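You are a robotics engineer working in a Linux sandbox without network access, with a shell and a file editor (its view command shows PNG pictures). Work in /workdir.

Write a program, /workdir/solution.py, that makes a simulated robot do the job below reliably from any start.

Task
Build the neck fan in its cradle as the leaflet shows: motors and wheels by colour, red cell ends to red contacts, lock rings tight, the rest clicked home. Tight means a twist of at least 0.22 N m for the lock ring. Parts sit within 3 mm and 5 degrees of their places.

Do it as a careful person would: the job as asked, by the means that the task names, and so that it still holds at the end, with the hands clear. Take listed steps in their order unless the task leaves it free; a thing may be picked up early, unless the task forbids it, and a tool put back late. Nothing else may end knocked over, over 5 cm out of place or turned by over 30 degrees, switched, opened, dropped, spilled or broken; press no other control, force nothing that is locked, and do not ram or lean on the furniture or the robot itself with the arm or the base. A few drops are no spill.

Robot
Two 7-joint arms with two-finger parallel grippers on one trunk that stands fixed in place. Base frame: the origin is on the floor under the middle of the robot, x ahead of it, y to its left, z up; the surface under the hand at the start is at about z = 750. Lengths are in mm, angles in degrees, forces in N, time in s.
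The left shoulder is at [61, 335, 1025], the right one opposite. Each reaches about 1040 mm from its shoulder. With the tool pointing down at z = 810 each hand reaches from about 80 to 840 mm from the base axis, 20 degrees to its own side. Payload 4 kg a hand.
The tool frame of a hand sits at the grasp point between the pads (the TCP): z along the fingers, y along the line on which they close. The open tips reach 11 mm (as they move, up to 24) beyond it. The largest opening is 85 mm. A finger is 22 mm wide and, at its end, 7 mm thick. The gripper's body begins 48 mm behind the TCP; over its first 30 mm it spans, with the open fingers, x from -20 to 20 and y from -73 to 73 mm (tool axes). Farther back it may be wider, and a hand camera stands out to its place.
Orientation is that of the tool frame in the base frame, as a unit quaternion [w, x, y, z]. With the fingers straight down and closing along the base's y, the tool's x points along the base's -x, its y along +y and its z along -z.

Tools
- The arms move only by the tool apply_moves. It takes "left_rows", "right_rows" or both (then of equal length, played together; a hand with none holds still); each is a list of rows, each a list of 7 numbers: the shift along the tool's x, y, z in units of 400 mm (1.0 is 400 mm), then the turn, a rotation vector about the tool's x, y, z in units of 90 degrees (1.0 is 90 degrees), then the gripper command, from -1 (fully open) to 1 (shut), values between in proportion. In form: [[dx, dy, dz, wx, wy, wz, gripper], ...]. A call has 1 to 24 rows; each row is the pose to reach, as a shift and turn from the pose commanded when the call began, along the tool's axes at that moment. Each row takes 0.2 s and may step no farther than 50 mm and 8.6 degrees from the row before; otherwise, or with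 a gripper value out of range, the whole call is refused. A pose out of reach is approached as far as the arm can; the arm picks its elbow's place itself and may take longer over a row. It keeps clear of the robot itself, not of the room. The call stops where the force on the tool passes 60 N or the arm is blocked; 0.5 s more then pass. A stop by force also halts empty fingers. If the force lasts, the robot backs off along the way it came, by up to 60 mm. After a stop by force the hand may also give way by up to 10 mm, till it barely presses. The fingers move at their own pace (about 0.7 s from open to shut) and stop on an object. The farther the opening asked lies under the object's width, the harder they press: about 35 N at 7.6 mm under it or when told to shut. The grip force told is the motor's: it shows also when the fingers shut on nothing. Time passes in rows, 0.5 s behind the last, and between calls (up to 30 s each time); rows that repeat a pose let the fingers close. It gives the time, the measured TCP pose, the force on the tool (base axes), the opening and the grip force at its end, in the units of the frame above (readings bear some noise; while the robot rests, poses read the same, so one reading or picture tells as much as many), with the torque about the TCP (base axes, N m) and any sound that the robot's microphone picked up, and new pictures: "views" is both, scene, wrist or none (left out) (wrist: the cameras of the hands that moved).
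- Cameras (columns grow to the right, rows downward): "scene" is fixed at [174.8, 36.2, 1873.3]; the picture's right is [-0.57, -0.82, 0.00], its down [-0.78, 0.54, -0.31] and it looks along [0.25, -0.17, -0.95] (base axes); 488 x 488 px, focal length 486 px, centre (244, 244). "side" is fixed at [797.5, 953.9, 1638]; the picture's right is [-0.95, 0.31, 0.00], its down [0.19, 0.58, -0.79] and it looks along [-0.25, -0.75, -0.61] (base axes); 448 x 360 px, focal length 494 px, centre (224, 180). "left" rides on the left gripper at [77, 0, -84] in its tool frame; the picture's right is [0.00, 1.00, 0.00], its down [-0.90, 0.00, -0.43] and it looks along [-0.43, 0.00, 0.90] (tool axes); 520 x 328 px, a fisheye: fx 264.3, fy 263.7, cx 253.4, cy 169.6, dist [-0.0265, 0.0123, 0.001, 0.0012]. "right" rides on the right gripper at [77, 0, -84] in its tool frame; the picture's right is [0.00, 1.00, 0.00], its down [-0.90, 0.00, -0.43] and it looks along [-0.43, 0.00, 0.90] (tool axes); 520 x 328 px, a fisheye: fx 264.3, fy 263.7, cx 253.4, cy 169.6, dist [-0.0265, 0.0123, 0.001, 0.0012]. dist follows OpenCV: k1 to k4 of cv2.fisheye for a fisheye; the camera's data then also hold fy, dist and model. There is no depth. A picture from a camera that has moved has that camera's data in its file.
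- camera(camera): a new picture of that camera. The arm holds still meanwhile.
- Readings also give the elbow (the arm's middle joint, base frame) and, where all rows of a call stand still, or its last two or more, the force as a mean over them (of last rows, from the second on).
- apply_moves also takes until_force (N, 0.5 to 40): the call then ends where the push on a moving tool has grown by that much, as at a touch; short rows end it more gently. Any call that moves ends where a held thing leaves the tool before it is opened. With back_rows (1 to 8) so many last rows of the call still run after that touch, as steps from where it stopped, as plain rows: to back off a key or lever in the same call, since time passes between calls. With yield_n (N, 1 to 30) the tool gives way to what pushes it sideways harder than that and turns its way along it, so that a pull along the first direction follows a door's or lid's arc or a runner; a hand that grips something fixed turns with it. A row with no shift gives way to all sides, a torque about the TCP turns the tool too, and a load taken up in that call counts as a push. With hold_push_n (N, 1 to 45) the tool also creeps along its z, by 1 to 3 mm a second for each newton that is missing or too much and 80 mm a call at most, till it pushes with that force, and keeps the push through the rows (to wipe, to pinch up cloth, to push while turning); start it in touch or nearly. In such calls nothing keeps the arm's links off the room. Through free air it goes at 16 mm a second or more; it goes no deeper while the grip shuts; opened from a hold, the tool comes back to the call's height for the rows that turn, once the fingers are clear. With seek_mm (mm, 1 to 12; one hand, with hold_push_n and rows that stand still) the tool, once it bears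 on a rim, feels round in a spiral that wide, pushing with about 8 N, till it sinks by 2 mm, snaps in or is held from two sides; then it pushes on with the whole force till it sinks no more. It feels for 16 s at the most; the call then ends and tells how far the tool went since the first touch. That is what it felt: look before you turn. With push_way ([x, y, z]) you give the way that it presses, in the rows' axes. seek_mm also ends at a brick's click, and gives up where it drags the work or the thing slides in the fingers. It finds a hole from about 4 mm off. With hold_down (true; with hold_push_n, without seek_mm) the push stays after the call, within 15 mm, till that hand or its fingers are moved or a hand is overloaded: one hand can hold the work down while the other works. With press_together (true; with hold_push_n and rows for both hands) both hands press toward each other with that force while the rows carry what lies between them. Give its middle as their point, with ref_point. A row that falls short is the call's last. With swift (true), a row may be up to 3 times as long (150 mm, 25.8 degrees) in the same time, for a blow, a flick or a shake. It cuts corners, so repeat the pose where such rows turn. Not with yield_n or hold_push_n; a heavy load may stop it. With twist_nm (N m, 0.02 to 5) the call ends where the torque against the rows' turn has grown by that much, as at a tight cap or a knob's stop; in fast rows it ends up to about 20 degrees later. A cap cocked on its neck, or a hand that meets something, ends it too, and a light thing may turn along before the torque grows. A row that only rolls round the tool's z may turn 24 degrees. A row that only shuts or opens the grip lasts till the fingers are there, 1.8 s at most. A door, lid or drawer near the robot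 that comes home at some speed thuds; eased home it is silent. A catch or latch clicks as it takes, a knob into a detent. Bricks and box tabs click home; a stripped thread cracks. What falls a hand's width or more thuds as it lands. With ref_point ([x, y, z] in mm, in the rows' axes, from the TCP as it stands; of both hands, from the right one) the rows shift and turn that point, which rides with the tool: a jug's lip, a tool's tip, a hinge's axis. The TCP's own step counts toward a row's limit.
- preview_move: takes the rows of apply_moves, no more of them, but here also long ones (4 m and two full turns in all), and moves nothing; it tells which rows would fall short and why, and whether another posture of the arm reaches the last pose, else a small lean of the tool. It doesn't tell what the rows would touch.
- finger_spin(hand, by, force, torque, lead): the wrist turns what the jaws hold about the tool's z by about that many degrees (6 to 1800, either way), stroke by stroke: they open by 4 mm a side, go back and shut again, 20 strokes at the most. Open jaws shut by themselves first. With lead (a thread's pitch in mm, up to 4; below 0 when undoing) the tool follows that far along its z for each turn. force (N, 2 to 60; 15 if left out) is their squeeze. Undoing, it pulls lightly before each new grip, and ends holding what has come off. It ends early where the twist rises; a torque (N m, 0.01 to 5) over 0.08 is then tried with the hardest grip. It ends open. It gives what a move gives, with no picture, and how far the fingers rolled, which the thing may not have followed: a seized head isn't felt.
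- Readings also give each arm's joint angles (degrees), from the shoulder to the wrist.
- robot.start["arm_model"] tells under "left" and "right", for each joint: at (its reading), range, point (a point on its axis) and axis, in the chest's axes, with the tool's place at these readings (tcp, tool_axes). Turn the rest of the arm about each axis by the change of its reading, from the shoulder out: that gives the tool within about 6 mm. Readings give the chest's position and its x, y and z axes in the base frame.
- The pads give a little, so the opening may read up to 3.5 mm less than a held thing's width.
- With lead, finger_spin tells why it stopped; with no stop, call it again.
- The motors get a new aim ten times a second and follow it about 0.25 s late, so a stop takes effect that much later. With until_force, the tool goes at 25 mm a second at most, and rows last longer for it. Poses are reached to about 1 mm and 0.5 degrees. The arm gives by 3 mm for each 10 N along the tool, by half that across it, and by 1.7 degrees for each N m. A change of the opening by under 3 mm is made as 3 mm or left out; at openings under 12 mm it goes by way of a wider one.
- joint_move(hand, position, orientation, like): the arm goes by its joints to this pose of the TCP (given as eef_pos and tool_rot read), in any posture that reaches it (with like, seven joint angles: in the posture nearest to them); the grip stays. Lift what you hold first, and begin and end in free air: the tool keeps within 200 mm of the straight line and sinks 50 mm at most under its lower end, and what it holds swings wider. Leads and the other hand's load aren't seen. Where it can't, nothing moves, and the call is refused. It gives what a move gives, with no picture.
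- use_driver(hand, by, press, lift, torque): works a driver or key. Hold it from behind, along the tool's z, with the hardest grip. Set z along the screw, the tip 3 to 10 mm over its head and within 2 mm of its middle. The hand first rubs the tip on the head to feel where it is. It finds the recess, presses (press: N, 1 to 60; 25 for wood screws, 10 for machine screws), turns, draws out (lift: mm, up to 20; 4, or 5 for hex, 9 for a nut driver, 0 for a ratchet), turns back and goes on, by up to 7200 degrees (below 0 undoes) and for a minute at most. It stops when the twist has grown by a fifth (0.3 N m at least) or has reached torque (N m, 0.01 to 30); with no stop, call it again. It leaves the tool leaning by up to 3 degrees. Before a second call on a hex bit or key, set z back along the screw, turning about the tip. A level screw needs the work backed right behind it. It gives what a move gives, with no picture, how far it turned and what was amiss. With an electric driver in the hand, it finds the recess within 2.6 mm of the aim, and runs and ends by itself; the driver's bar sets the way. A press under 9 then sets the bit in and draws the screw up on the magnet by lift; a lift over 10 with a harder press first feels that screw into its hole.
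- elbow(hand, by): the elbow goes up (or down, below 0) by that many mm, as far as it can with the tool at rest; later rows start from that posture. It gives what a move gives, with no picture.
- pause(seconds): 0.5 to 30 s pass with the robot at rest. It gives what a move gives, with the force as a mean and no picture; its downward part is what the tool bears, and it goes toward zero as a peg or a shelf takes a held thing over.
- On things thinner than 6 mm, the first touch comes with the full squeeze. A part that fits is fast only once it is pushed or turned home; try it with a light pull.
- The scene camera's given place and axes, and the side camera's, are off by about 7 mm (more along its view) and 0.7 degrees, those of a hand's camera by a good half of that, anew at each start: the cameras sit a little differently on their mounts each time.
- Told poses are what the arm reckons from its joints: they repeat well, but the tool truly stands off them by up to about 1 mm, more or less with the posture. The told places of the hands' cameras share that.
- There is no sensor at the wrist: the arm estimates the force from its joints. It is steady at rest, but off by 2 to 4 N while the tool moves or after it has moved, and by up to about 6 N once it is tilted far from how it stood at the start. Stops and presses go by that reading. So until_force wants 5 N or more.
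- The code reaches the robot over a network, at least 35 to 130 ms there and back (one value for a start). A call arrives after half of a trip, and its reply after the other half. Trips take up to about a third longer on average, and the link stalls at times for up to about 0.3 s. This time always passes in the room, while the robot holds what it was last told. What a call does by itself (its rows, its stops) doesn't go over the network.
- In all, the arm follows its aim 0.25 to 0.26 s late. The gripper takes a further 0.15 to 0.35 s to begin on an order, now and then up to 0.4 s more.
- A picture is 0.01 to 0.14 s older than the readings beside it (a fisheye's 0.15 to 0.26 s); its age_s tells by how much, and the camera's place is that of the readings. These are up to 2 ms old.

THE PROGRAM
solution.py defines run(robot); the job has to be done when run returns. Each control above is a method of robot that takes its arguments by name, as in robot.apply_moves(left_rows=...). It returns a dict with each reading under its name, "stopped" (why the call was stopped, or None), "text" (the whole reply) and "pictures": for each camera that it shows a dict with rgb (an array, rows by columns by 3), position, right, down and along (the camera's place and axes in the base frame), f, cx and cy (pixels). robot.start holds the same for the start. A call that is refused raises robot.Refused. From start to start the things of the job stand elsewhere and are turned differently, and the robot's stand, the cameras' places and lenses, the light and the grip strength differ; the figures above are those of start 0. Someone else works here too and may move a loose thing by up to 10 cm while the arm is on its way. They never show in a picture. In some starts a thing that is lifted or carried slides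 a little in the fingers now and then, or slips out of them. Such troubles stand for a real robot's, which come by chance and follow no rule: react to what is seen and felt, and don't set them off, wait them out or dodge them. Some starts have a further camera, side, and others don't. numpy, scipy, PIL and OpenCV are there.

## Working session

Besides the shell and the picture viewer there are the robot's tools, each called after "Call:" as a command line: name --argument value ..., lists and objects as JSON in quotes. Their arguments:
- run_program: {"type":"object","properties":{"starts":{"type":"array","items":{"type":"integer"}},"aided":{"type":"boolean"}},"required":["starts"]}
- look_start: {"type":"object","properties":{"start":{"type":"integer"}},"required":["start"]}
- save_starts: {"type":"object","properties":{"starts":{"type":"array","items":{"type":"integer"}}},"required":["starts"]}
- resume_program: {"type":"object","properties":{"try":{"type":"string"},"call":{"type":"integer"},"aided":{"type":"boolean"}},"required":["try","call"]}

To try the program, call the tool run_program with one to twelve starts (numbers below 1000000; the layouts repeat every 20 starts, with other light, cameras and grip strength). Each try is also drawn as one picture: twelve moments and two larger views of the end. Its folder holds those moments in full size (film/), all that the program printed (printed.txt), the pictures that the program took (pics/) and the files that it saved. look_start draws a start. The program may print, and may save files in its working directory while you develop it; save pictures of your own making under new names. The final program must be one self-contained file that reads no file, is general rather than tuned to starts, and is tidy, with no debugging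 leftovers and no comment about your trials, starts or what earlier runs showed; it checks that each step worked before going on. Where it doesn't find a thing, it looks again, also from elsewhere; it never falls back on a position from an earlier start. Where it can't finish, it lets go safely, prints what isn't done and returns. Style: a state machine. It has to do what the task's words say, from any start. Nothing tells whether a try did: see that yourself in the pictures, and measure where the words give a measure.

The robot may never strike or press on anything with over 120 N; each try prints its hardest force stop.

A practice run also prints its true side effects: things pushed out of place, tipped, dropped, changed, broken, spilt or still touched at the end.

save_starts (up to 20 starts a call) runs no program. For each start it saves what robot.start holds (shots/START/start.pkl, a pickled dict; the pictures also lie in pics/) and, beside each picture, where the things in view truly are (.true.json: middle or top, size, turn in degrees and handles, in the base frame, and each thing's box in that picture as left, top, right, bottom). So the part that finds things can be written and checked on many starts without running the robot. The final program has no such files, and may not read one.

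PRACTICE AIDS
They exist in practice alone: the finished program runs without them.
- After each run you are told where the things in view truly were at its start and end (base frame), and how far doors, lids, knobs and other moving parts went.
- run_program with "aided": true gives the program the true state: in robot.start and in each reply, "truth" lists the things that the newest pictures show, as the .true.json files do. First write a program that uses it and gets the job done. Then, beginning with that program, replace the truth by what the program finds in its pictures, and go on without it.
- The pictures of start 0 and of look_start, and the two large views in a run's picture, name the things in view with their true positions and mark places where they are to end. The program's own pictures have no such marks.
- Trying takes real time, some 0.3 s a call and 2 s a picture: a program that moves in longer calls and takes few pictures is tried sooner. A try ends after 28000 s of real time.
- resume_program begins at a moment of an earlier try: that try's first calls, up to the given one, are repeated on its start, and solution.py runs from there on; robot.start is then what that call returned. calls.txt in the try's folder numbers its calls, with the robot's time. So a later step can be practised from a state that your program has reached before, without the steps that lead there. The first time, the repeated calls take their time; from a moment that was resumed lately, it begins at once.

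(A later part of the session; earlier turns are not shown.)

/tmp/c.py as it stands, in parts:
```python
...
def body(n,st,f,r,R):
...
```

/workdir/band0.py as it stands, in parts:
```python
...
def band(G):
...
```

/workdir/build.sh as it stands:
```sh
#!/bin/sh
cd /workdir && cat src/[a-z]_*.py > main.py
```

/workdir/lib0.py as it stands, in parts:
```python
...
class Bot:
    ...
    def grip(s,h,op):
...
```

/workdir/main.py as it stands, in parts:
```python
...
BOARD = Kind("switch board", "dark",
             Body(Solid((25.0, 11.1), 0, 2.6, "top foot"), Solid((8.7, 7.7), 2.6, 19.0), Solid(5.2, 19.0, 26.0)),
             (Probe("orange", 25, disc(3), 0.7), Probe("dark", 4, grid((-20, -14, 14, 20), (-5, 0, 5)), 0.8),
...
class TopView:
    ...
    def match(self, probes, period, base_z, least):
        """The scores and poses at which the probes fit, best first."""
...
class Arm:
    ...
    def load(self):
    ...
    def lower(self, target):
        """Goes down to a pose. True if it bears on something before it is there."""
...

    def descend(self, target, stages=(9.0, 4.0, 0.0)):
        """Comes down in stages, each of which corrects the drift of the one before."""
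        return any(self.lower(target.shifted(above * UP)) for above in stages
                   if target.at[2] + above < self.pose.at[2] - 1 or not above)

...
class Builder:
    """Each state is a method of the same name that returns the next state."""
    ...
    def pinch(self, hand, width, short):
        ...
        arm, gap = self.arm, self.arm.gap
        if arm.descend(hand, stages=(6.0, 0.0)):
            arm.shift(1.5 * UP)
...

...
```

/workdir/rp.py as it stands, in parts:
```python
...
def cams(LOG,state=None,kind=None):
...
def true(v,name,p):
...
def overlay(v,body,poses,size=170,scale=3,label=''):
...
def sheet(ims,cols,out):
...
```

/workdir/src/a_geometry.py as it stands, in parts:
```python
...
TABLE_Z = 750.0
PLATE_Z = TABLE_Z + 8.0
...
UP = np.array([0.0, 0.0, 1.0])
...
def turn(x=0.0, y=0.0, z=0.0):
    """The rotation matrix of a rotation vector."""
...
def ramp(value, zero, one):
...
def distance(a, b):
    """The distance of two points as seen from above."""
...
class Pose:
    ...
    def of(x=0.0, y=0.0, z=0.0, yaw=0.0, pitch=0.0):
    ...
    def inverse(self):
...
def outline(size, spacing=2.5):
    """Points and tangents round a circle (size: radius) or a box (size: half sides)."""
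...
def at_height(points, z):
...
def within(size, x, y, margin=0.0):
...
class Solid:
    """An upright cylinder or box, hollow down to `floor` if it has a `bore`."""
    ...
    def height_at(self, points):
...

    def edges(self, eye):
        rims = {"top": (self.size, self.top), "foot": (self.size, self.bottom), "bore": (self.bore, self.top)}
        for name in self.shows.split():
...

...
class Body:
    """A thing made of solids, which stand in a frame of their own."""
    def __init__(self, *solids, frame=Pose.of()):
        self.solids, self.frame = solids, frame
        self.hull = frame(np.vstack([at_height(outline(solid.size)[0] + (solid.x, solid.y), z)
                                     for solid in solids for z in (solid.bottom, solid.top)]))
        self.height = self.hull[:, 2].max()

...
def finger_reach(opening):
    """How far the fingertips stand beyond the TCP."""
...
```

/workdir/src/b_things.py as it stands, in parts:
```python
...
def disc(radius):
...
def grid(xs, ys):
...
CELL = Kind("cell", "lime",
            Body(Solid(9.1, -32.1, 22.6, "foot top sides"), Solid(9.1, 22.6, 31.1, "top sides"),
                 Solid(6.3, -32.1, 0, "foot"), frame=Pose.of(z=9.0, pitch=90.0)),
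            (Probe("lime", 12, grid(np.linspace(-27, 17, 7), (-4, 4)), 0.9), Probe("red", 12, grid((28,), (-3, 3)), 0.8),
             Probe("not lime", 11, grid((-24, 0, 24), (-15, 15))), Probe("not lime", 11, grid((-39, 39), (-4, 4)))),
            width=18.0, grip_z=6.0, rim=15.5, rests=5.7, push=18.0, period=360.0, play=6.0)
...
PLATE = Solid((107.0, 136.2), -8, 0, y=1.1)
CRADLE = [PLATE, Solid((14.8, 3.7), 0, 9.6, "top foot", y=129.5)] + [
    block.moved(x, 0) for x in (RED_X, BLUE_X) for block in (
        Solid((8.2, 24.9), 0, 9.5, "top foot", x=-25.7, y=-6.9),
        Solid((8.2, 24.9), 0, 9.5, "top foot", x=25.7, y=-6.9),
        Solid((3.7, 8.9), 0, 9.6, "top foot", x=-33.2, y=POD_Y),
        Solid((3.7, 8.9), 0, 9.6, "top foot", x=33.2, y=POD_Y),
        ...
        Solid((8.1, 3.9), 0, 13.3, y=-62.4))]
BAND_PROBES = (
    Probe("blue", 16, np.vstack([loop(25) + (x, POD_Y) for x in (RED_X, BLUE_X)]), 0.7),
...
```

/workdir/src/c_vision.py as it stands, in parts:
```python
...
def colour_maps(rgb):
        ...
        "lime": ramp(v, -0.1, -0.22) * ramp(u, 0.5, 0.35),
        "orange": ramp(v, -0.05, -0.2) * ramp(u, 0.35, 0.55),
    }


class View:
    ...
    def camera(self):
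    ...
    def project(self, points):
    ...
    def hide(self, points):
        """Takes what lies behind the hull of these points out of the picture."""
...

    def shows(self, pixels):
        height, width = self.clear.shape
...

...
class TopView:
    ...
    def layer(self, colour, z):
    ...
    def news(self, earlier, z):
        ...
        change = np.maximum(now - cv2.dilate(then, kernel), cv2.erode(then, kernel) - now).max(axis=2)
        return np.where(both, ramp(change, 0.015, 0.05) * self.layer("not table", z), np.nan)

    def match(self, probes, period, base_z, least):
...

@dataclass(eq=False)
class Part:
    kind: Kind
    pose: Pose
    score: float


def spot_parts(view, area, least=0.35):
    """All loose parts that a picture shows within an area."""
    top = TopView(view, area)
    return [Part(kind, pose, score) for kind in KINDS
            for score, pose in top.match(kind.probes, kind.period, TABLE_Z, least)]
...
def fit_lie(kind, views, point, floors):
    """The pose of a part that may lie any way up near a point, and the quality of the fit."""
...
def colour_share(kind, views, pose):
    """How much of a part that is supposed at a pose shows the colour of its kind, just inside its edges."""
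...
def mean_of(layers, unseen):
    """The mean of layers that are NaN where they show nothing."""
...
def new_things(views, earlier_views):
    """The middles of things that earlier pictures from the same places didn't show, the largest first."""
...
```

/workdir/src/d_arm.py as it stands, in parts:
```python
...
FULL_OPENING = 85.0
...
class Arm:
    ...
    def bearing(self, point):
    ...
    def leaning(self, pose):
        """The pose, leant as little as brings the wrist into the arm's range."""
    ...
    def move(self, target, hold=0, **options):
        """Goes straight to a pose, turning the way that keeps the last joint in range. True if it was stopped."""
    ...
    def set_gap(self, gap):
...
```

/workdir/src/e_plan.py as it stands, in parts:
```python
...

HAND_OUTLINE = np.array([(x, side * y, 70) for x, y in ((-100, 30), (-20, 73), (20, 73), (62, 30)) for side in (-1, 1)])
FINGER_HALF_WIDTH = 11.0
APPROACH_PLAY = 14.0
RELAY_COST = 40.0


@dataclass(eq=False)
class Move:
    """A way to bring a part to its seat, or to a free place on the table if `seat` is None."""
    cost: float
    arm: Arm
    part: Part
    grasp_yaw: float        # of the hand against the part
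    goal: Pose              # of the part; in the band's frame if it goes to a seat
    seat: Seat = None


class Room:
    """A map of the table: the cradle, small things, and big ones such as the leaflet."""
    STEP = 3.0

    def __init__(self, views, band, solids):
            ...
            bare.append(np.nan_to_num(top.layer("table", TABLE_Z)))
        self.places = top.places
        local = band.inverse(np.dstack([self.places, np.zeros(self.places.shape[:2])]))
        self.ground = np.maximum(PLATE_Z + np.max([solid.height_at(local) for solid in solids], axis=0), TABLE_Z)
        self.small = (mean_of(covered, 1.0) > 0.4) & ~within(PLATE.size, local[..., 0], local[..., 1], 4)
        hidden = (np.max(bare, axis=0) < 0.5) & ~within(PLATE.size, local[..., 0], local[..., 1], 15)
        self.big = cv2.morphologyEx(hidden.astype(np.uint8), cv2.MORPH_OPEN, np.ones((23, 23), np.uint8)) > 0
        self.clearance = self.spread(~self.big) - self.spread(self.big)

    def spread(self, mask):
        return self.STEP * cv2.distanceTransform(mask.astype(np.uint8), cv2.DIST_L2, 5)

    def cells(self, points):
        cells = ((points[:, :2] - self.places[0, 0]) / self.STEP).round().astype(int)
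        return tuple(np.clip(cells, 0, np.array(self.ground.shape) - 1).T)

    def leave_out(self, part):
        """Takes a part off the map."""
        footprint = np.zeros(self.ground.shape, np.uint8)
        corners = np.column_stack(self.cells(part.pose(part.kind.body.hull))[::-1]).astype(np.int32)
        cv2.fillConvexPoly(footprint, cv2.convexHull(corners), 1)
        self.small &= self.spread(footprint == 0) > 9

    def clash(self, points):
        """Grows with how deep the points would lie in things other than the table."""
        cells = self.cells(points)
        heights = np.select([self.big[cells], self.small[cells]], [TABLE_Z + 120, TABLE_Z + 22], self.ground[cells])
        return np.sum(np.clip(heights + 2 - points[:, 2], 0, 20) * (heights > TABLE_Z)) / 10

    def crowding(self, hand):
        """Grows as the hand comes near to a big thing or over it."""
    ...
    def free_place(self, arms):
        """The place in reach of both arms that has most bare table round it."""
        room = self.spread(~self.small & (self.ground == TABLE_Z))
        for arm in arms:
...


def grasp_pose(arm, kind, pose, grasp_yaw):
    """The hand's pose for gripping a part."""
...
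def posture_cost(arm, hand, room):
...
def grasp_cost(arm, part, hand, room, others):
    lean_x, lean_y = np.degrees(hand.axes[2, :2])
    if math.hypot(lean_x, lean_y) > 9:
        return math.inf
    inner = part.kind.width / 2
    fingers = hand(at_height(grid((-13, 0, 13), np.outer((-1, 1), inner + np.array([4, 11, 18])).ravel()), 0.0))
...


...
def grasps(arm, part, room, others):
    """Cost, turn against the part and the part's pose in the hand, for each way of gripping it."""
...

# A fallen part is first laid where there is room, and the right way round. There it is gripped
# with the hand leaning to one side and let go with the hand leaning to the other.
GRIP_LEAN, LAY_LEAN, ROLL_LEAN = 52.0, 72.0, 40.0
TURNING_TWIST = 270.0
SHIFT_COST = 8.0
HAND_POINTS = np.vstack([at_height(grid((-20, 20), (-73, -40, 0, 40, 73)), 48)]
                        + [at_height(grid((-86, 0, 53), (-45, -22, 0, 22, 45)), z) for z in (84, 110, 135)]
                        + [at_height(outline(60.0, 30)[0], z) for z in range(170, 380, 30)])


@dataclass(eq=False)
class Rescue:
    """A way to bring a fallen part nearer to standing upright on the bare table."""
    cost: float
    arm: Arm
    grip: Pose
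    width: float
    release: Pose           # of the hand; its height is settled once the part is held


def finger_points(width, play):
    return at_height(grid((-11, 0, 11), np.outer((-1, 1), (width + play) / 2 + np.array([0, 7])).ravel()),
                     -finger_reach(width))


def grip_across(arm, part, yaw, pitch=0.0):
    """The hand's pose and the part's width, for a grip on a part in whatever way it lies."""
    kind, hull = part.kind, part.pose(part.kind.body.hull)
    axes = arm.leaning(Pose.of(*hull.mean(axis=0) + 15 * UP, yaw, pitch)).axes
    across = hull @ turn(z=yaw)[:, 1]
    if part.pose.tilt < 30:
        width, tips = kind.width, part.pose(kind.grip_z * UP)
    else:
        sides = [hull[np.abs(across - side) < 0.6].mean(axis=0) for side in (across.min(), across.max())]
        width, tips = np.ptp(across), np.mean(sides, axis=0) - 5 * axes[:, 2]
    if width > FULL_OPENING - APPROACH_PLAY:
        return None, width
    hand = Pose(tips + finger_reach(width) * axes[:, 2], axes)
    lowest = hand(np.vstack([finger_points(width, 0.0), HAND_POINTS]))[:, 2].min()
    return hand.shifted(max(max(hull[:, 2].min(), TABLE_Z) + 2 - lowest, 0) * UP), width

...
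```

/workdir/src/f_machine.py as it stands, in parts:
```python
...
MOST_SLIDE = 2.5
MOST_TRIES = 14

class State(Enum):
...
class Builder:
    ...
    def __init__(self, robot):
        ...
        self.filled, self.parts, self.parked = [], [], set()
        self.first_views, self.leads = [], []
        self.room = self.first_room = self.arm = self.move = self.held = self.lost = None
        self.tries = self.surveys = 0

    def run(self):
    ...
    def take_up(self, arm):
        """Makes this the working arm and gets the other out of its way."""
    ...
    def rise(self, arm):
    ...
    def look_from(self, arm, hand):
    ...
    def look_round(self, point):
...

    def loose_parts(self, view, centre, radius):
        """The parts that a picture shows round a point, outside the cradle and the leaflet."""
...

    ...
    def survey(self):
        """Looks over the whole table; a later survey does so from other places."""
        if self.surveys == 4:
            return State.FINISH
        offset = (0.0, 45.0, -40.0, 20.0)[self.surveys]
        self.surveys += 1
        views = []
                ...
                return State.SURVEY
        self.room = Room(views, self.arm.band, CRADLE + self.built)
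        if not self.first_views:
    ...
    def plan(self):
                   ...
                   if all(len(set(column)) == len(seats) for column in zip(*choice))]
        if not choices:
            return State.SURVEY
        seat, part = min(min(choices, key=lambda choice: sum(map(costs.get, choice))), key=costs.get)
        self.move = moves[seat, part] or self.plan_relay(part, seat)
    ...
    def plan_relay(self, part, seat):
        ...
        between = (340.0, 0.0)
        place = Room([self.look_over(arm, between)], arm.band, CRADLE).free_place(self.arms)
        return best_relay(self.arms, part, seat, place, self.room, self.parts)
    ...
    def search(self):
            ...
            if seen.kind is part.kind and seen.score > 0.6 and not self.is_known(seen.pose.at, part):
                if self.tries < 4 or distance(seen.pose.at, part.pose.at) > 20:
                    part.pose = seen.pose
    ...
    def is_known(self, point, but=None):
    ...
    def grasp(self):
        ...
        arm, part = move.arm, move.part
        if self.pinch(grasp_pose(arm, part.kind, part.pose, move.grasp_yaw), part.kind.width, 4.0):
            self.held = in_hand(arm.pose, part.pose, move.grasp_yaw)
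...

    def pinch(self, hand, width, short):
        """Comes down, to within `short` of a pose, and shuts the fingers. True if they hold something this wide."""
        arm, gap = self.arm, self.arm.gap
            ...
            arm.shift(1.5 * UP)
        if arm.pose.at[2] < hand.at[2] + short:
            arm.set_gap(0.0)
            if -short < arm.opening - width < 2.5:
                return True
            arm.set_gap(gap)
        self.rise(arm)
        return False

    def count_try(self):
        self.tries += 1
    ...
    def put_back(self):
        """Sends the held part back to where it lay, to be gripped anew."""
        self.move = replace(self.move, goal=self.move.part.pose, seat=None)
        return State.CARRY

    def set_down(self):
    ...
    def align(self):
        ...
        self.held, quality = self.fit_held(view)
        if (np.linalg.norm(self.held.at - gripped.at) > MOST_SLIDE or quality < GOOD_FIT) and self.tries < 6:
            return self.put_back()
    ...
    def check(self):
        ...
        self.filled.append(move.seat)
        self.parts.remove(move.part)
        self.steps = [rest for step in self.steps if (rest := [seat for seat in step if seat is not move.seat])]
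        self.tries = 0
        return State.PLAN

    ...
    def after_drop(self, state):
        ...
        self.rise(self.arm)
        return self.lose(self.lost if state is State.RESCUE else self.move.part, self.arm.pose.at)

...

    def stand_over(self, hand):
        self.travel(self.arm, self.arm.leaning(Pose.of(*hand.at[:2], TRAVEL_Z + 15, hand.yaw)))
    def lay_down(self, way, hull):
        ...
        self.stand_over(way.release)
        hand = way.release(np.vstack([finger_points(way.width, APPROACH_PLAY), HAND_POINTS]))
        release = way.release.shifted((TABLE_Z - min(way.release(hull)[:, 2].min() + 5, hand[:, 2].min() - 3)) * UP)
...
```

View /workdir/v/a.png

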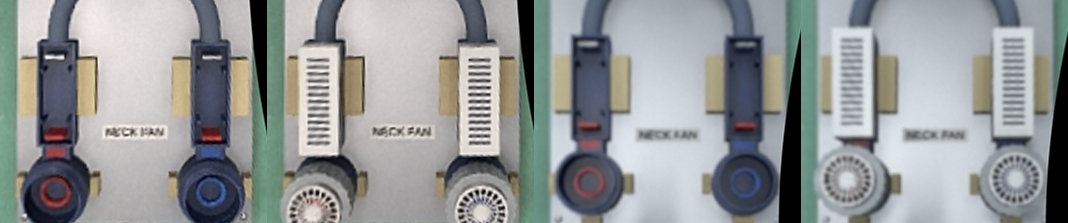

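```bash
cd /workdir; python3 - <<'E'
import re
def sub(f,a,b,n=1):
    s=open(f).read(); assert s.count(a)>=1,(f,a); assert n!=1 or s.count(a)==1,(f,a,s.count(a)); open(f,'w').write(s.replace(a,b))
A,B,C,D,P,F=['src/'+x for x in ('a_geometry.py','b_things.py','c_vision.py','d_arm.py','e_plan.py','f_machine.py')]
sub(A,'''        self.hull = frame(np.vstack([at_height(outline(solid.size)[0] + (solid.x, solid.y), z)
                                     for solid in solids for z in (solid.bottom, solid.top)]))
''','''        self.hull = frame(np.vstack([solid.walls() for solid in solids]))
''')
sub(A,'''    def edges(self, eye):
        rims =''','''    def walls(self):
        heights = np.linspace(self.bottom, self.top, 2 + int((self.top - self.bottom) / 2.5))
        return np.vstack([at_height(outline(self.size)[0] + (self.x, self.y), z) for z in heights])

    def edges(self, eye):
        rims =''')
sub(B,'''BAND_PROBES = (''','''TUBES = [Solid(9.0, 0, 18, "", x=x * math.cos(angle), y=40 + BLUE_X * math.sin(angle))
         for x in (RED_X, BLUE_X) for angle in np.radians(np.arange(-3, 60, 6))]
BAND_PROBES = (''')
sub(C,'''        "orange": ramp(v, -0.05, -0.2) * ramp(u, 0.35, 0.55),
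''','''        "orange": ramp(v, -0.05, -0.2) * ramp(u, 0.35, 0.55),
        "tan": ramp(np.hypot(u - 0.44, v + 0.22), 0.24, 0.14),
''')
sub(C,'''        return np.where(both, ramp(change, 0.015, 0.05) * self.layer("not table", z), np.nan)
''','''        thing = self.layer("not table", z) * self.layer("not tan", z)
        return np.where(both, ramp(change, 0.015, 0.05) * thing, np.nan)
''')
sub(C,'''    def shows(self, pixels):''','''    def hide_edges(self, body, pose):
        """Takes the edges of a known thing out of the picture."""
        points, tangents = body.edges(pose.inverse(self.camera.at))
        ends = [self.project(pose(points + side * tangents)) for side in (-1.5, 1.5)]
        cv2.polylines(self.clear, np.stack(ends, axis=1).round().astype(np.int32), False, 0, 3)

    def shows(self, pixels):''')
sub(C,'''    pose: Pose
    score: float

''','''    pose: Pose
    score: float

    @property
    def middle(self):
        return self.pose(self.kind.body.height / 2 * UP)

''')
s=open(P).read()
a=s.index('HAND_OUTLINE = '); b=s.index('@dataclass(eq=False)\nclass Move')
s=s[:a]+'''HAND_OUTLINE = np.array([(x, side * y, 70) for x, y in ((-100, 30), (-20, 73), (20, 73), (62, 30)) for side in (-1, 1)])
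HAND_POINTS = np.vstack([at_height(grid((-20, 20), (-73, -40, 0, 40, 73)), 48)]
                        + [at_height(grid((-86, 0, 53), (-45, -22, 0, 22, 45)), z) for z in (84, 110, 135)]
                        + [at_height(outline(60.0, 30)[0], z) for z in range(170, 380, 30)])
FINGER_POINTS = np.array([(x, thickness, z) for x in (-11.5, -6, 0, 6, 11.5)
                          for thickness, z in ((0, 0), (4, 0), (8, 0), (14, 26), (19.5, 33), (31, 48))])
FINGER_HALF_WIDTH = 11.0
APPROACH_PLAY, NARROW_PLAY = 14.0, 6.0
RELAY_COST = 40.0


def finger_points(opening):
    finger = FINGER_POINTS + (0, opening / 2, -finger_reach(opening))
    return np.vstack([finger, finger * (1, -1, 1)])


'''+s[b:]
s=s.replace('''    """A map of the table: the cradle, small things, and big ones such as the leaflet."""''','''    """A map of the table: the cradle with the band, small things, and big ones such as the leaflet."""''')
s=s.replace('''        self.places = top.places
        local = band.inverse(np.dstack([self.places, np.zeros(self.places.shape[:2])]))
        self.ground = np.maximum(PLATE_Z + np.max([solid.height_at(local) for solid in solids], axis=0), TABLE_Z)
        self.small = (mean_of(covered, 1.0) > 0.4) & ~within(PLATE.size, local[..., 0], local[..., 1], 4)
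        hidden = (np.max(bare, axis=0) < 0.5) & ~within(PLATE.size, local[..., 0], local[..., 1], 15)
''','''        self.places, self.to_band = top.places, band.inverse
        x, y, _ = np.moveaxis(self.to_band(np.dstack([self.places, np.zeros(self.places.shape[:2])])), 2, 0)
        self.plate = within(PLATE.size, x, y, 4)
        self.small = (mean_of(covered, 1.0) > 0.4) & ~self.plate
        hidden = (np.max(bare, axis=0) < 0.5) & ~within(PLATE.size, x, y, 15)
''')
s=s.replace('''        self.clearance = self.spread(~self.big) - self.spread(self.big)
''','''        self.clearance = self.spread(~self.big) - self.spread(self.big)
        self.relief = np.full((301, 301), TABLE_Z)
        self.add(CRADLE + TUBES + solids)

    def add(self, solids):
        """Enters solids in the relief, which has a height for every millimetre round the band."""
        places = np.dstack(np.mgrid[-150:151, -150:151])
        for solid in solids:
            self.relief = np.maximum(self.relief, PLATE_Z + solid.height_at(places))

    def ground(self, points):
        """The height of the table, the cradle or the band under each point."""
        cells = self.to_band(at_height(points[:, :2], 0.0))[:, :2].round().astype(int) + 150
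        return self.relief[tuple(np.clip(cells, 0, 300).T)]
''')
s=s.replace('np.array(self.ground.shape)','np.array(self.small.shape)').replace('np.zeros(self.ground.shape, np.uint8)','np.zeros(self.small.shape, np.uint8)')
s=s.replace('''        """Grows with how deep the points would lie in things other than the table."""
        cells = self.cells(points)
        heights = np.select([self.big[cells], self.small[cells]], [TABLE_Z + 120, TABLE_Z + 22], self.ground[cells])
        return np.sum(np.clip(heights + 2 - points[:, 2], 0, 20) * (heights > TABLE_Z)) / 10
''','''        """Grows with the number of points that would lie in things, and with how deep."""
        cells = self.cells(points)
        heights = np.select([self.big[cells], self.small[cells]], [TABLE_Z + 120, TABLE_Z + 22], self.ground(points))
        return np.sum(np.sqrt(np.clip(heights + 1.5 - points[:, 2], 0, 20))) / 2
''')
s=s.replace('self.spread(~self.small & (self.ground == TABLE_Z))','self.spread(~self.small & ~self.plate)')
s=s.replace('''    if math.hypot(lean_x, lean_y) > 9:
        return math.inf
''','''    opened = hand(finger_points(part.kind.width + APPROACH_PLAY))
    if math.hypot(lean_x, lean_y) > 9 or np.any(opened[:, 2] < room.ground(opened)):
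        return math.inf
''')
a=s.index('# A fallen part is first laid')
s=s[:a]+'''# A fallen part is first laid where there is room, and the right way round. There it is gripped
# with the hand leaning to one side and let go with the hand leaning to the other.
GRIP_LEAN, LAY_LEAN, ROLL_LEAN = 52.0, 72.0, 40.0
TURNING_TWIST = 270.0
SHIFT_COST = 8.0


@dataclass(eq=False)
class Rescue:
    """A way to bring a fallen or hemmed-in part nearer to standing free and upright on the table."""
    cost: float
    arm: Arm
    grip: Pose
    width: float
    opening: float
    release: Pose           # of the hand; its height is settled once the part is held


def closing_ways(part):
    """The directions, none of them steep, along which the fingers can close on a part."""
    axes = (part.pose @ part.kind.body.frame).axes
    ways = [*axes.T, *-axes.T]
    if np.isscalar(part.kind.body.solids[0].size):
        axis = axes[:, 2]
        level = turn(z=math.degrees(math.atan2(axis[1], axis[0])))[:, 1]
        ways = [axis, -axis] + [turn(*(angle * axis)) @ level for angle in range(0, 360, 15)]
    return [way for way in ways if abs(way[2]) < 0.6]


def pinches(part, axes, room):
    """Cost, pose, width and opening of each grip with these axes whose pads take in the part's widest place."""
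    x, y, z = (part.pose(part.kind.body.hull) @ axes).T
    middle = (x.min() + x.max()) / 2
    for shift, tips in itertools.product(range(-42, 43, 6), np.arange(z.min() + 2, z.max() - 4, 2.0)):
        off_centre = np.abs(x - middle - shift)
        held, near = (off_centre < 8) & (z > tips + 3.5), (off_centre < 12) & (z > tips - 1)
        if abs(shift) > np.ptp(x) / 2 - 3 or not held.any() or np.ptp(y[near]) > np.ptp(y[held]) + 0.6:
            continue
        width, centre = np.ptp(y[near]), (y[near].min() + y[near].max()) / 2
        depth = z[near & (np.abs(y - centre) > width / 2 - 0.6)].mean() - tips
        for play in (APPROACH_PLAY, NARROW_PLAY) if 12 < width < FULL_OPENING - APPROACH_PLAY else ():
            hand = Pose(axes @ (middle + shift, centre, tips + finger_reach(width)), axes)
            clash = room.clash(hand(np.vstack([finger_points(width), finger_points(width + play), HAND_POINTS])))
            yield clash + abs(depth - 7) / 4 + abs(shift) / 12 + width / 40 + 12 / play, hand, width, width + play


def turning_cost(arm, place, yaw, room):
    """How badly a place suits for turning a part over."""
    if not 320 < distance(place, arm.shoulder) < 580 or not -60 < arm.sign * place[1] < 430:
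        return math.inf
    over = Pose.of(*place[:2], TABLE_Z + 30, yaw)
    hands = over @ Pose.of(pitch=-GRIP_LEAN), over @ Pose.of(yaw=180, pitch=LAY_LEAN)
    landing = over(at_height(grid(range(-84, 61, 12), range(-54, 55, 12)), -14))
    return (sum(room.clash(hand(HAND_POINTS)) for hand in hands) + room.clash(landing) / 2 + room.crowding(over)
            + abs(distance(place, arm.shoulder) - 440) / 100)


def shifts(arm, part, room):
    """The ways to lay a part where there is room; one gripped by top and bottom is tipped toward upright."""
    place_cost, place = min(((turning_cost(arm, place, arm.bearing(place) + TURNING_TWIST, room), tuple(place))
                             for place in room.places[::6, ::6].reshape(-1, 2)))
    for way in closing_ways(part):
        axes = turn(z=math.degrees(math.atan2(-way[0], way[1]))) @ turn(x=math.degrees(math.asin(way[2])))
        hand = arm.leaning(Pose(part.middle + 15 * UP, axes))
        up = hand.axes.T @ part.pose.axes[:, 2]
        twist, roll = TURNING_TWIST - (180 if up[0] > 0 else 0), 0.0
        if up[2] > 0.8:
            twist = 180.0
        elif abs(up[1]) > 0.8:
            twist, roll = 180.0, math.copysign(ROLL_LEAN, up[1])
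        release = Pose(np.append(place, TABLE_Z), turn(z=arm.bearing(place) + twist) @ turn(x=roll))
        cost = SHIFT_COST + place_cost + posture_cost(arm, hand, room) + 4 * abs(way[2])
        for extra, *grip in pinches(part, hand.axes, room) if cost < math.inf else ():
            yield Rescue(cost + extra, arm, *grip, release)


def turnings(arm, part, room):
    """The ways to turn a part over where it lies."""
    tilt = part.pose.tilt
    lean = LAY_LEAN if tilt > 140 else LAY_LEAN - 10
    for way in closing_ways(part):
        over = Pose.of(*part.middle + 15 * UP, math.degrees(math.atan2(-way[0], way[1])))
        up = over.axes.T @ part.pose.axes[:, 2]
        if tilt > 30 and up[0] < 0.2 and abs(up[1]) < 0.15 and abs(arm.twist(over) - TURNING_TWIST) < 18:
            hand = arm.leaning(over @ Pose.of(pitch=-np.clip(tilt - lean, 0, GRIP_LEAN)))
            cost = turning_cost(arm, over.at, over.yaw, room)
            for extra, grip, *widths in pinches(part, hand.axes, room) if cost < math.inf else ():
                yield Rescue(cost + extra, arm, grip, *widths, Pose.of(*grip.at[:2], TABLE_Z, over.yaw + 180, lean))


'''
open(P,'w').write(s)

sub(F,'MOST_TRIES = 14','FAIR_LIE, SURE_LIE = 0.42, 0.6\nMOST_TRIES = 20')
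sub(F,'''        self.first_views, self.leads = [], []
        self.room = self.first_room = self.arm = self.move = self.held = self.lost = None
        self.tries = self.surveys = 0
''','''        self.first_views, self.leads, self.failed_grips = [], [], []
        self.room = self.first_room = self.arm = self.move = self.held = self.lost = self.fallen = None
        self.tries = self.regrips = self.surveys = 0
''')
sub(F,'''        if self.surveys == 4:
            return State.FINISH
        offset = (0.0, 45.0, -40.0, 20.0)[self.surveys]
''','''        if self.surveys == 4 and not self.first_views:
            return State.FINISH
        offset = (0.0, 45.0, -40.0, 20.0)[self.surveys % 4]
''')
sub(F,'Room(views, self.arm.band, CRADLE + self.built)','Room(views, self.arm.band, self.built)',2)
sub(F,'arm.band, CRADLE).free_place','arm.band, []).free_place')
sub(F,'''        if not choices:
            return State.SURVEY
''','''        if not choices:
            return self.miss(min(seats, key=lambda seat: sum(part.kind is seat.kind for part in self.parts)).kind)
''')
sub(F,'''                if self.tries < 4 or distance''','''                if self.tries < 4 or distance''')
sub(F,'''        if self.pinch(grasp_pose(arm, part.kind, part.pose, move.grasp_yaw), part.kind.width, 4.0):''','''        if self.pinch(grasp_pose(arm, part.kind, part.pose, move.grasp_yaw), part.kind.width, 2.5):''')
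sub(F,'''    def pinch(self, hand, width, short):
        """Comes down, to within `short` of a pose, and shuts the fingers. True if they hold something this wide."""''','''    def pinch(self, hand, width, slack):
        """Comes down to a pose and shuts the fingers. True if they got there and hold something this wide."""''')
sub(F,'''        if arm.pose.at[2] < hand.at[2] + short:
            arm.set_gap(0.0)
            if -short < arm.opening - width < 2.5:''','''        if arm.pose.at[2] < hand.at[2] + slack:
            arm.set_gap(0.0)
            if -1.6 * slack < arm.opening - width < slack:''')
sub(F,'''        self.move = replace(self.move, goal=self.move.part.pose, seat=None)
''','''        self.move = replace(self.move, goal=self.move.part.pose, seat=None)
        self.regrips += 1
''')
sub(F,'and self.tries < 6:','and self.regrips < 4:')
sub(F,'''        self.parts.remove(move.part)
''','''        self.room.add(move.seat.solids)
        self.parts.remove(move.part)
''')
sub(F,'''        self.tries = 0
        return State.PLAN''','''        self.tries, self.regrips, self.failed_grips = 0, 0, []
        return State.PLAN''')
s=open(F).read()
a=s.index('        return self.lose(self.lost if state'); b=s.index('    def stand_over')
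s=s[:a]+'''        return self.lose(self.fallen if state is State.RESCUE else self.move.part, self.arm.pose.at)

    def lose(self, part, *leads):
        """Strikes a part from the known ones."""
        self.parts = [other for other in self.parts if other is not part]
        return self.miss(part.kind, *leads, part.middle)

    def miss(self, kind, *leads):
        """Notes what is missing and where it may be."""
        self.lost, self.leads = kind, list(leads)
        return State.HUNT if self.count_try() else State.FINISH

    def hunt(self):
        """Looks for the lost part by taking the first pictures of the table again and comparing them."""
        views = [self.look_from(first.arm, first.hand) for first in self.first_views]
        room = self.room = Room(views, self.arm.band, self.built)
        for view, seat in itertools.product(views, self.filled):
            view.hide((view.arm.band @ seat.pose)(seat.kind.body.hull))
        things = [thing for thing in new_things(views, self.first_views) if room.clearance[room.cells(thing[None])] > -20]
        things.sort(key=lambda thing: 2 * self.is_known(thing) + self.first_room.small[room.cells(thing[None])][0])
        things = things[:6]
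        self.leads = things + [lead for lead in self.leads if all(distance(lead, thing) > 10 for thing in things)]
        return State.IDENTIFY

    def identify(self):
        """Looks closely at the leads, to tell where the lost part is and how it lies."""
        sightings = []
        while self.leads and all(seen.score < SURE_LIE for seen in sightings):
            sightings += self.measure_lie(self.lost, self.leads.pop(0)[:2])
        if not sightings:
            return State.SURVEY
        part = self.fallen = max(sightings, key=lambda seen: seen.score)
        pose = part.pose
        self.room.leave_out(part)
        if abs(pose.pitch if part.kind is CELL else pose.tilt) < 6 and abs(pose.at[2] - TABLE_Z) < 3:
            standing = replace(part, pose=Pose.of(*pose.at[:2], TABLE_Z, pose.yaw))
            grips = [grasp_pose(arm, part.kind, standing.pose, grasp_yaw)
                     for arm in self.arms for _, grasp_yaw, _ in grasps(arm, standing, self.room, self.parts)]
            if grips and all(self.grip_risk(grip, part.kind.width + APPROACH_PLAY) < 2 for grip in grips):
                self.parts.append(standing)
                return State.PLAN
        return State.RESCUE

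    def grip_risk(self, grip, opening):
        return self.room.clash(grip(finger_points(opening))) + self.failures(grip)

    def failures(self, grip):
        """Grows with the number of grips like this one that have failed."""
        return sum(8 * ramp(distance(grip.at, failed.at), 14, 4) for failed in self.failed_grips
                   if abs(grip.axes[:, 1] @ failed.axes[:, 1]) > 0.9)

    def rescue(self):
        """Turns the fallen part over, or lays it where there is room to do so."""
        part = self.fallen
        way = min((way for arm in self.arms for ways in (turnings, shifts) for way in ways(arm, part, self.room)),
                  key=lambda way: way.cost + self.failures(way.grip), default=None)
        if way is None:
            return State.SURVEY
        arm = way.arm
        self.take_up(arm)
        arm.gap = way.opening
        self.stand_over(way.grip)
        arm.move(way.grip @ Pose.of(z=45), hold=2)
        if not self.pinch(way.grip, way.width, 4.0):
            self.stand_over(way.grip)
            self.leads.insert(0, part.middle)
            return State.IDENTIFY if self.count_try() else State.FINISH
        self.lay_down(way, (arm.pose.inverse @ part.pose)(part.kind.body.hull))
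        return self.miss(part.kind, way.release.at)

'''+s[b:]
s=s.replace('finger_points(way.width, APPROACH_PLAY)','finger_points(way.width + APPROACH_PLAY)')
s=s.replace('''            arm.set_gap(gap)
        self.rise(arm)
        return False
''','''            arm.set_gap(gap)
        self.failed_grips.append(hand)
        self.rise(arm)
        return False
''')
s=s.replace('''    def loose_parts(self, view, centre, radius):''','''    def measure_lie(self, kind, point):
        """The part of a kind that lies near a point in whatever way, as a list of one or none."""
        views = self.look_round(point)
        for view in views:
            view.hide_edges(Body(*(replace(solid, shows=f"top foot sides {solid.shows}") for solid in CRADLE),
                                 *self.built), view.arm.band)
        heights = [0, *(self.room.ground(disc(30) + point) - TABLE_Z),
                   *(other.kind.body.height for other in self.parts if distance(other.pose.at, point) < 40)]
        pose, quality = fit_lie(kind, views, point, TABLE_Z + 8 * np.unique(np.round(np.array(heights) / 8)))
        twin = any(other.kind is kind and distance(other.pose.at, pose.at) < 15 for other in self.parts)
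        if quality < FAIR_LIE or twin or colour_share(kind, views, pose) < 0.2:
            return []
        return [Part(kind, pose, quality)]

    def loose_parts(self, view, centre, radius):''')
open(F,'w').write(s)
E
./build.sh; python3 -c "import main"; cat t_ident.py | head -50; cat /tmp/t3.py
```

```text
"""close views of dropped parts; cache in ident.pkl"""
import sys,glob,pickle,os,numpy as np,cv2,rp,main as M
from main import Pose
def cache(pats):
    out=pickle.load(open('ident.pkl','rb')) if os.path.exists('ident.pkl') else {}
    for p in pats:
        for d in sorted(glob.glob(f'runs/{p}_*')):
            if not os.path.exists(d+'/samples.pkl'): continue
            s,L=pickle.load(open(d+'/log.pkl','rb')); S,n0,n1=pickle.load(open(d+'/samples.pkl','rb'))
            for j,x in enumerate(S):
                x['log']=[(c,kw,r,{k:v for k,v in rd.items() if k!='pictures'},st) for c,kw,r,rd,st in (L[i-1] for i in x['calls'])]; out[d[5:],j]=x
    pickle.dump(out,open('ident.pkl','wb'))
def samples(kind=None,only=None):
    for n,(key,x) in enumerate(pickle.load(open('ident.pkl','rb')).items()):
        if (kind and kind not in x['kind']) or (only and n not in only): continue
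        yield n,rp.K[x['kind']],[rp.view(x['log'],i+1) for i in range(len(x['log']))],x['point'],x['true']
def crop(v,p,half=60,sc=1.5,label=''):
    c=v.project(np.array(p,float)); x0,y0=(c-half).round().astype(int); n=int(2*half*sc)
    im=cv2.warpAffine(np.ascontiguousarray(v.rgb[...,::-1]),np.array([[sc,0,-x0*sc],[0,sc,-y0*sc]],float),(n,n),flags=cv2.INTER_CUBIC); cv2.putText(im,label,(2,12),0,.4,(0,255,255),1); return im
if __name__=='__main__':
    cache(sys.argv[1:]); rp.sheet([crop(V[2],t['centre'],55,1.4,f"{n} t{t['tilt']} z{t['centre'][2]:.0f}") for n,k,V,p,t in samples()],8,'a.png')
import sys,time; sys.path.insert(0,'/workdir')
import numpy as np,t_ident,rp,main as M
from main import Pose
only=[int(a) for a in sys.argv[1:]]; ims=[]; bad=0
for n,k,V,p,t in t_ident.samples(only=only):
    t0=time.time(); on=M.within(M.PLATE.size,*V[0].arm.band.inverse((*p,0))[:2],20)
    pose,q=M.fit_lie(k,V,p,[750,758,772] if on else [750]); h=pose(k.body.hull); c=pose((0,0,k.body.height/2)); e=c-t['centre']
    ok=np.abs(e).max()<2.5 and (k is M.CELL or abs(pose.tilt-t['tilt'])<10); bad+=not ok
    print(n,k.name[:9],t['tilt'],'->',round(pose.tilt),e.round(1),'q%.2f'%q,'%.0fs'%(time.time()-t0),'' if ok else 'BAD',end=' | ' if n%2==0 else '\n')
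    if not ok or only: ims.append(rp.overlay(V[2],k.body,[pose],130,2,str(n)))
if ims: rp.sheet(ims,4,'a.png')
print(bad)
```

```bash
cd /workdir; cat > ed.py <<'E'
def sub(f,a,b,n=1):
    s=open(f).read(); assert s.count(a)==n,(f,a,s.count(a)); open(f,'w').write(s.replace(a,b))
def between(f,a,b,new):
    s=open(f).read(); i=s.index(a); j=s.index(b,i); open(f,'w').write(s[:i]+new+s[j:])
A,B,C,D,P,F=['/workdir/src/'+x for x in ('a_geometry.py','b_things.py','c_vision.py','d_arm.py','e_plan.py','f_machine.py')]
E
python3 - <<'E'
from ed import *
sub(F,'''            view.hide_edges(Body(*(replace(solid, shows=f"top foot sides {solid.shows}") for solid in CRADLE),
                                 *self.built), view.arm.band)
''','''            view.hide_edges(known, view.arm.band)
''')
sub(F,'''        views = self.look_round(point)
        for view in views:''','''        views = self.look_round(point)
        known = Body(*(replace(solid, shows="top foot sides") for solid in CRADLE), *self.built)
        for view in views:''')
sub(F,'if arm.descend(hand, stages=(6.0, 0.0)):','if any(arm.lower(hand @ Pose.of(z=back)) for back in (6.0, 0.0)):')
sub(F,'way.grip @ Pose.of(z=45)','way.grip @ Pose.of(z=65)')
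sub(D,'def descend(self, target, stages=(9.0, 4.0, 0.0)):','def descend(self, target):')
sub(D,'for above in stages','for above in (9.0, 4.0, 0.0)')
sub(B,'Solid((8.7, 7.7), 2.6, 19.0), Solid(5.2, 19.0, 26.0))','Solid((8.7, 7.7), 2.6, 19.0, "top sides"),\n                  Solid(5.2, 19.0, 26.0, "top sides"))')
E
./build.sh
cat > t_resc.py <<'E'
"""cache of identify looks from runs (resc.pkl) and offline test of measure_lie / rescue"""
import sys,glob,pickle,os,re,time,numpy as np,rp,main as M
from main import Pose
def strip(e):
    c,kw,r,rd,st=e; return (c,kw,r,{k:v for k,v in rd.items() if k!='pictures'},st)
def cache(pats):
    out=pickle.load(open('resc.pkl','rb')) if os.path.exists('resc.pkl') else []
    for d in sorted(x for p in pats for x in glob.glob(f'runs/{p}*')):
        s,L=pickle.load(open(d+'/log.pkl','rb')); seen=set(); call=0
        for l in open(d+'/trace.txt'):
            m=re.match(r'(\w+) #(\d+)',l)
            if m: call=int(m[2])
            m=re.match(r'  lie at \[([-\d.]+), ([-\d.]+)\] (\d)',l)
            if not m: continue
            p=np.array([float(m[1]),float(m[2])]); cs=[i for i in rp.cams(L,'identify') if i>call][:int(m[3])]; call=cs[-1]
            st=L[cs[0]-1][4]; key=(st['kind'],*(p/8).round())
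            if key in seen: continue
            seen.add(key); hs=[i for i in rp.cams(L,'hunt') if i<cs[0]][-12:]
            on=M.within(M.PLATE.size,*Pose(*st['band']).inverse((*p,0))[:2],45)
            out.append(dict(run=d[5:],kind=st['kind'],point=p,close=[strip(L[i-1]) for i in cs],hunt=[strip(L[i-1]) for i in hs] if on else None,filled=st['filled']))
    pickle.dump(out,open('resc.pkl','wb'))
def builder(x):
    class R: start={}
    b=M.Builder(R); b.filled=[s for st in M.STEPS for s in st if str(s) in x['filled']]
    H=[rp.view(x['hunt'],i+1) for i in range(12)] if x['hunt'] else [rp.view(x['close'],1)]
    b.room=M.Room(H,H[-1].arm.band,b.built); V=[rp.view(x['close'],i+1) for i in range(len(x['close']))]
    b.look_round=lambda p:V
    for a in b.arms: a.band=H[-1].arm.band
    return b,V
if __name__=='__main__':
    if sys.argv[1]=='cache': cache(sys.argv[2:]); sys.exit()
    S=pickle.load(open('resc.pkl','rb')); only=[int(a) for a in sys.argv[2:]]; ims=[]
    for n,x in enumerate(S):
        if (only and n not in only) or (sys.argv[1]=='plate' and not x['hunt']) or (sys.argv[1] not in('plate','all') and sys.argv[1] not in x['kind']): continue
        b,V=builder(x); k=rp.K[x['kind']]; t0=time.time(); fl=M.fit_lie; got=[]
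        M.fit_lie=lambda *a:got.append(fl(*a)) or got[0]; r=b.measure_lie(k,x['point']); M.fit_lie=fl
        pose,q=got[0]; t=rp.true(V[0],k.name,pose.at); e=pose((0,0,k.body.height/2))-t['centre']; there=M.distance(t['centre'],x['point'])<25
        print(n,x['run'][-2:],k.name[:9],'t%d>%d'%(t['tilt'],pose.tilt),np.abs(e).max().round(1) if there else 'FALSE','q%.2f c%.2f %.0fs'%(q,M.colour_share(k,V,pose),time.time()-t0),'take' if r else '-',end='')
        if r and x['hunt'] and there:
            t0=time.time(); b.room.leave_out(r[0]); W=sorted((w for a in b.arms for f in (M.turnings,M.shifts) for w in f(a,r[0],b.room)),key=lambda w:w.cost)
            w=W[0]; print(' |',len(W),'%.0fs'%(time.time()-t0),'cost %.1f risk %.1f'%(w.cost,b.grip_risk(w.grip,w.opening)),'w%.0f/%.0f'%(w.width,w.opening),'yaw %.0f tilt %.0f'%(w.grip.yaw,w.grip.tilt),(w.grip((0,0,-M.finger_reach(w.width)))-r[0].middle).round(),end='')
            im=rp.overlay(V[1],k.body,[pose],130,2,str(n)); c=V[1].project(pose((0,0,min(k.body.height,20)/2)))
            for p in (V[1].project(w.grip(M.finger_points(w.opening)[M.finger_points(w.opening)[:,2]<-5]))-(c-65).round())*2: rp.cv2.circle(im,tuple(p.round().astype(int)),2,(0,0,255),-1)
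            ims.append(im)
        elif only: ims.append(rp.overlay(V[1],k.body,[pose],130,2,str(n)))
        print()
    if ims: rp.sheet(ims,4,'a.png')
E
python3 t_resc.py cache 029; timeout 550 python3 t_resc.py plate 2>&1 | cut -c1-150 | tail -50
```

```text
8 20 switch bo t100>99 2.2 q0.55 c0.96 16s take | 220 0s cost 10.7 risk 0.0 w17/31 yaw 97 tilt 1 [-1.  5. -3.]
9 20 switch bo t100>134 FALSE q0.30 c0.01 18s -
17 21 cell t0>2 0.6 q0.82 c0.66 6s take | 964 0s cost 11.0 risk 0.0 w63/77 yaw 108 tilt 1 [-0. -0. -3.]
18 21 cell t30>3 0.4 q0.86 c0.70 6s take | 974 0s cost 11.5 risk 0.0 w63/77 yaw 108 tilt 0 [ 1. -6. -3.]
35 30 blue moto t90>89 1.2 q0.71 c0.53 6s take | 290 0s cost 36.5 risk 14.8 w21/35 yaw 162 tilt 1 [0. 0. 1.]
36 33 red motor t90>88 0.7 q0.58 c0.63 6s take | 210 0s cost 11.2 risk 0.0 w17/31 yaw 151 tilt 0 [-5.  3. -5.]
47 33 cell t79>11 0.7 q0.81 c0.72 5s take | 1934 0s cost 10.3 risk 0.0 w18/32 yaw 123 tilt 0 [-0.  0. -7.]
50 33 cell t0>0 0.3 q0.83 c0.78 4s take | 1044 0s cost 10.6 risk 0.0 w18/24 yaw -178 tilt 0 [ 0.  0. -8.]
52 33 arm cover t6>6 1.0 q0.87 c0.99 12s take | 630 0s cost 10.6 risk 0.0 w34/48 yaw -141 tilt 6 [ 0. -0. -2.]
62 35 arm cover t116>114 0.4 q0.72 c1.00 21s take | 1044 0s cost 14.1 risk 0.0 w14/20 yaw 111 tilt 25 [  3. -25.   7.]
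63 35 arm cover t116>146 5.1 q0.53 c0.98 20s take | 528 0s cost 24.9 risk 4.2 w34/40 yaw 110 tilt 31 [-15.  39.   0.]
64 37 intake gr t11>11 0.6 q0.87 c0.99 5s take | 1196 0s cost 10.5 risk 0.0 w43/57 yaw -163 tilt 0 [-1. -0. -1.]
67 38 blue moto t90>89 1.3 q0.85 c0.59 6s take | 436 0s cost 11.2 risk 0.0 w21/27 yaw 157 tilt 0 [ 0.  0. -5.]
70 38 red wheel t131>129 0.6 q0.78 c1.00 12s take | 1498 0s cost 10.6 risk 0.0 w41/55 yaw 155 tilt 0 [ 8. -4. -3.]
72 38 switch bo t100>132 FALSE q0.32 c0.16 19s -
73 38 switch bo t100>130 FALSE q0.37 c0.09 18s -
```

View /workdir/v/a.png

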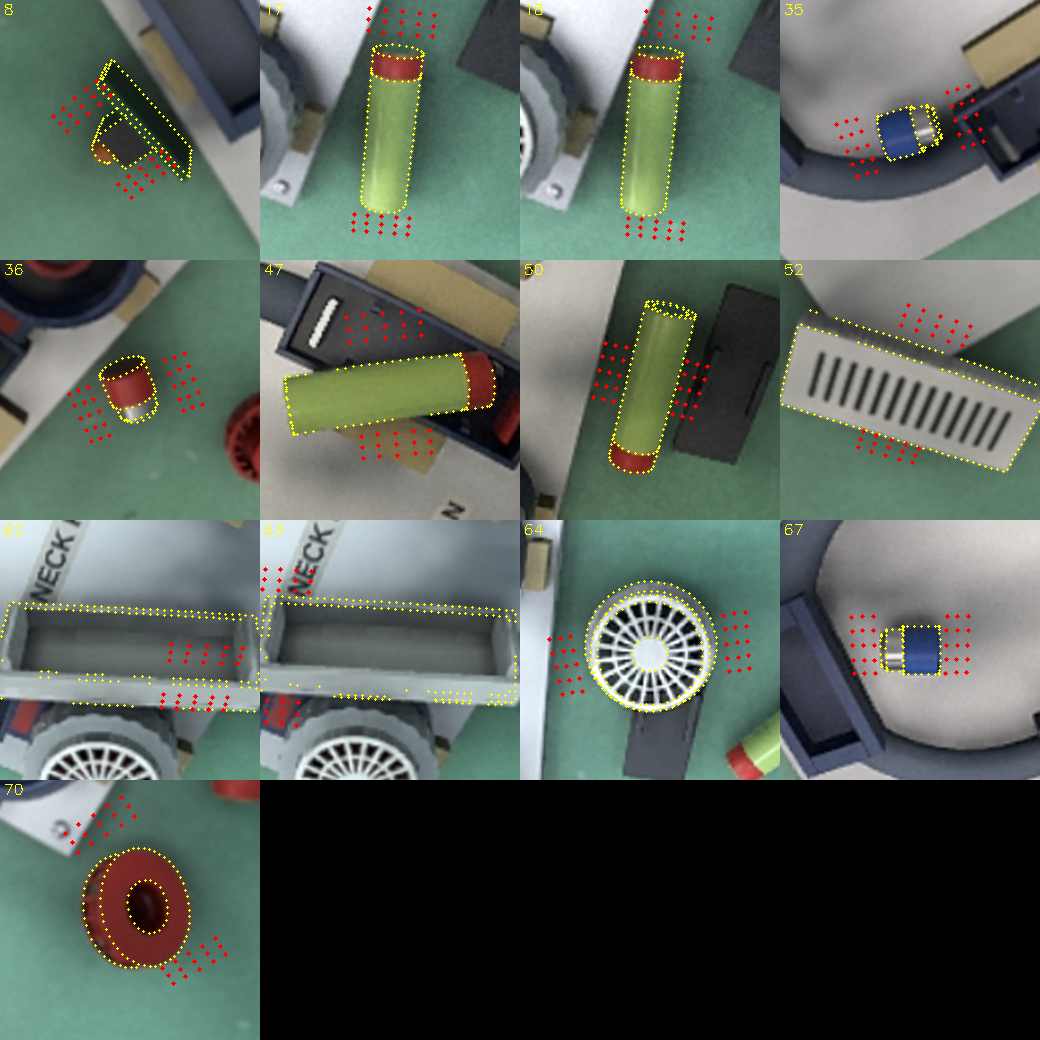

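```bash
cd /workdir; python3 - <<'E'
from ed import *
between(P,'''    for way in closing_ways(part):
        axes = turn(z=math.degrees(math.atan2(-way[0], way[1])))''','def turnings','''    for way, pitch in itertools.product(closing_ways(part), (0, -35, 35)):
        axes = turn(z=math.degrees(math.atan2(-way[0], way[1]))) @ turn(x=math.degrees(math.asin(way[2])))
        hand = arm.leaning(Pose(part.middle + 15 * UP, axes @ turn(y=pitch)))
        up = turn(y=pitch) @ hand.axes.T @ part.pose.axes[:, 2]
        twist, roll = TURNING_TWIST - (180 if up[0] > 0 else 0), 0.0
        if up[2] > 0.8:
            twist = 180.0
        elif abs(up[1]) > 0.8:
            twist, roll = 180.0, math.copysign(ROLL_LEAN, up[1])
        release = Pose(np.append(place, TABLE_Z), turn(z=arm.bearing(place) + twist) @ turn(x=roll) @ turn(y=pitch))
        cost = SHIFT_COST + place_cost + posture_cost(arm, hand, room) + 4 * abs(way[2]) + abs(pitch) / 10
        for extra, *grip in pinches(part, hand.axes, room) if cost < math.inf else ():
            yield Rescue(cost + extra, arm, *grip, arm.leaning(release))


''')
E
./build.sh; timeout 550 python3 t_resc.py all 35 63 17 8 2>&1 | cut -c1-150 | tail; timeout 500 python3 /tmp/t3.py | tail -1
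```

```text
8 20 switch bo t100>99 2.2 q0.55 c0.96 18s take | 1262 0s cost 10.7 risk 0.0 w17/31 yaw 97 tilt 1 [-1.  5. -3.]
17 21 cell t0>2 0.6 q0.82 c0.66 6s take | 7362 2s cost 11.0 risk 0.0 w63/77 yaw 108 tilt 1 [-0. -0. -3.]
35 30 blue moto t90>89 1.2 q0.71 c0.53 7s take | 1340 1s cost 24.6 risk 6.1 w21/35 yaw 162 tilt 35 [ 1. -0.  1.]
63 35 arm cover t116>146 5.1 q0.53 c0.98 20s take | 3112 1s cost 21.8 risk 2.3 w34/48 yaw 112 tilt 47 [-10.  34.   5.]
0
```

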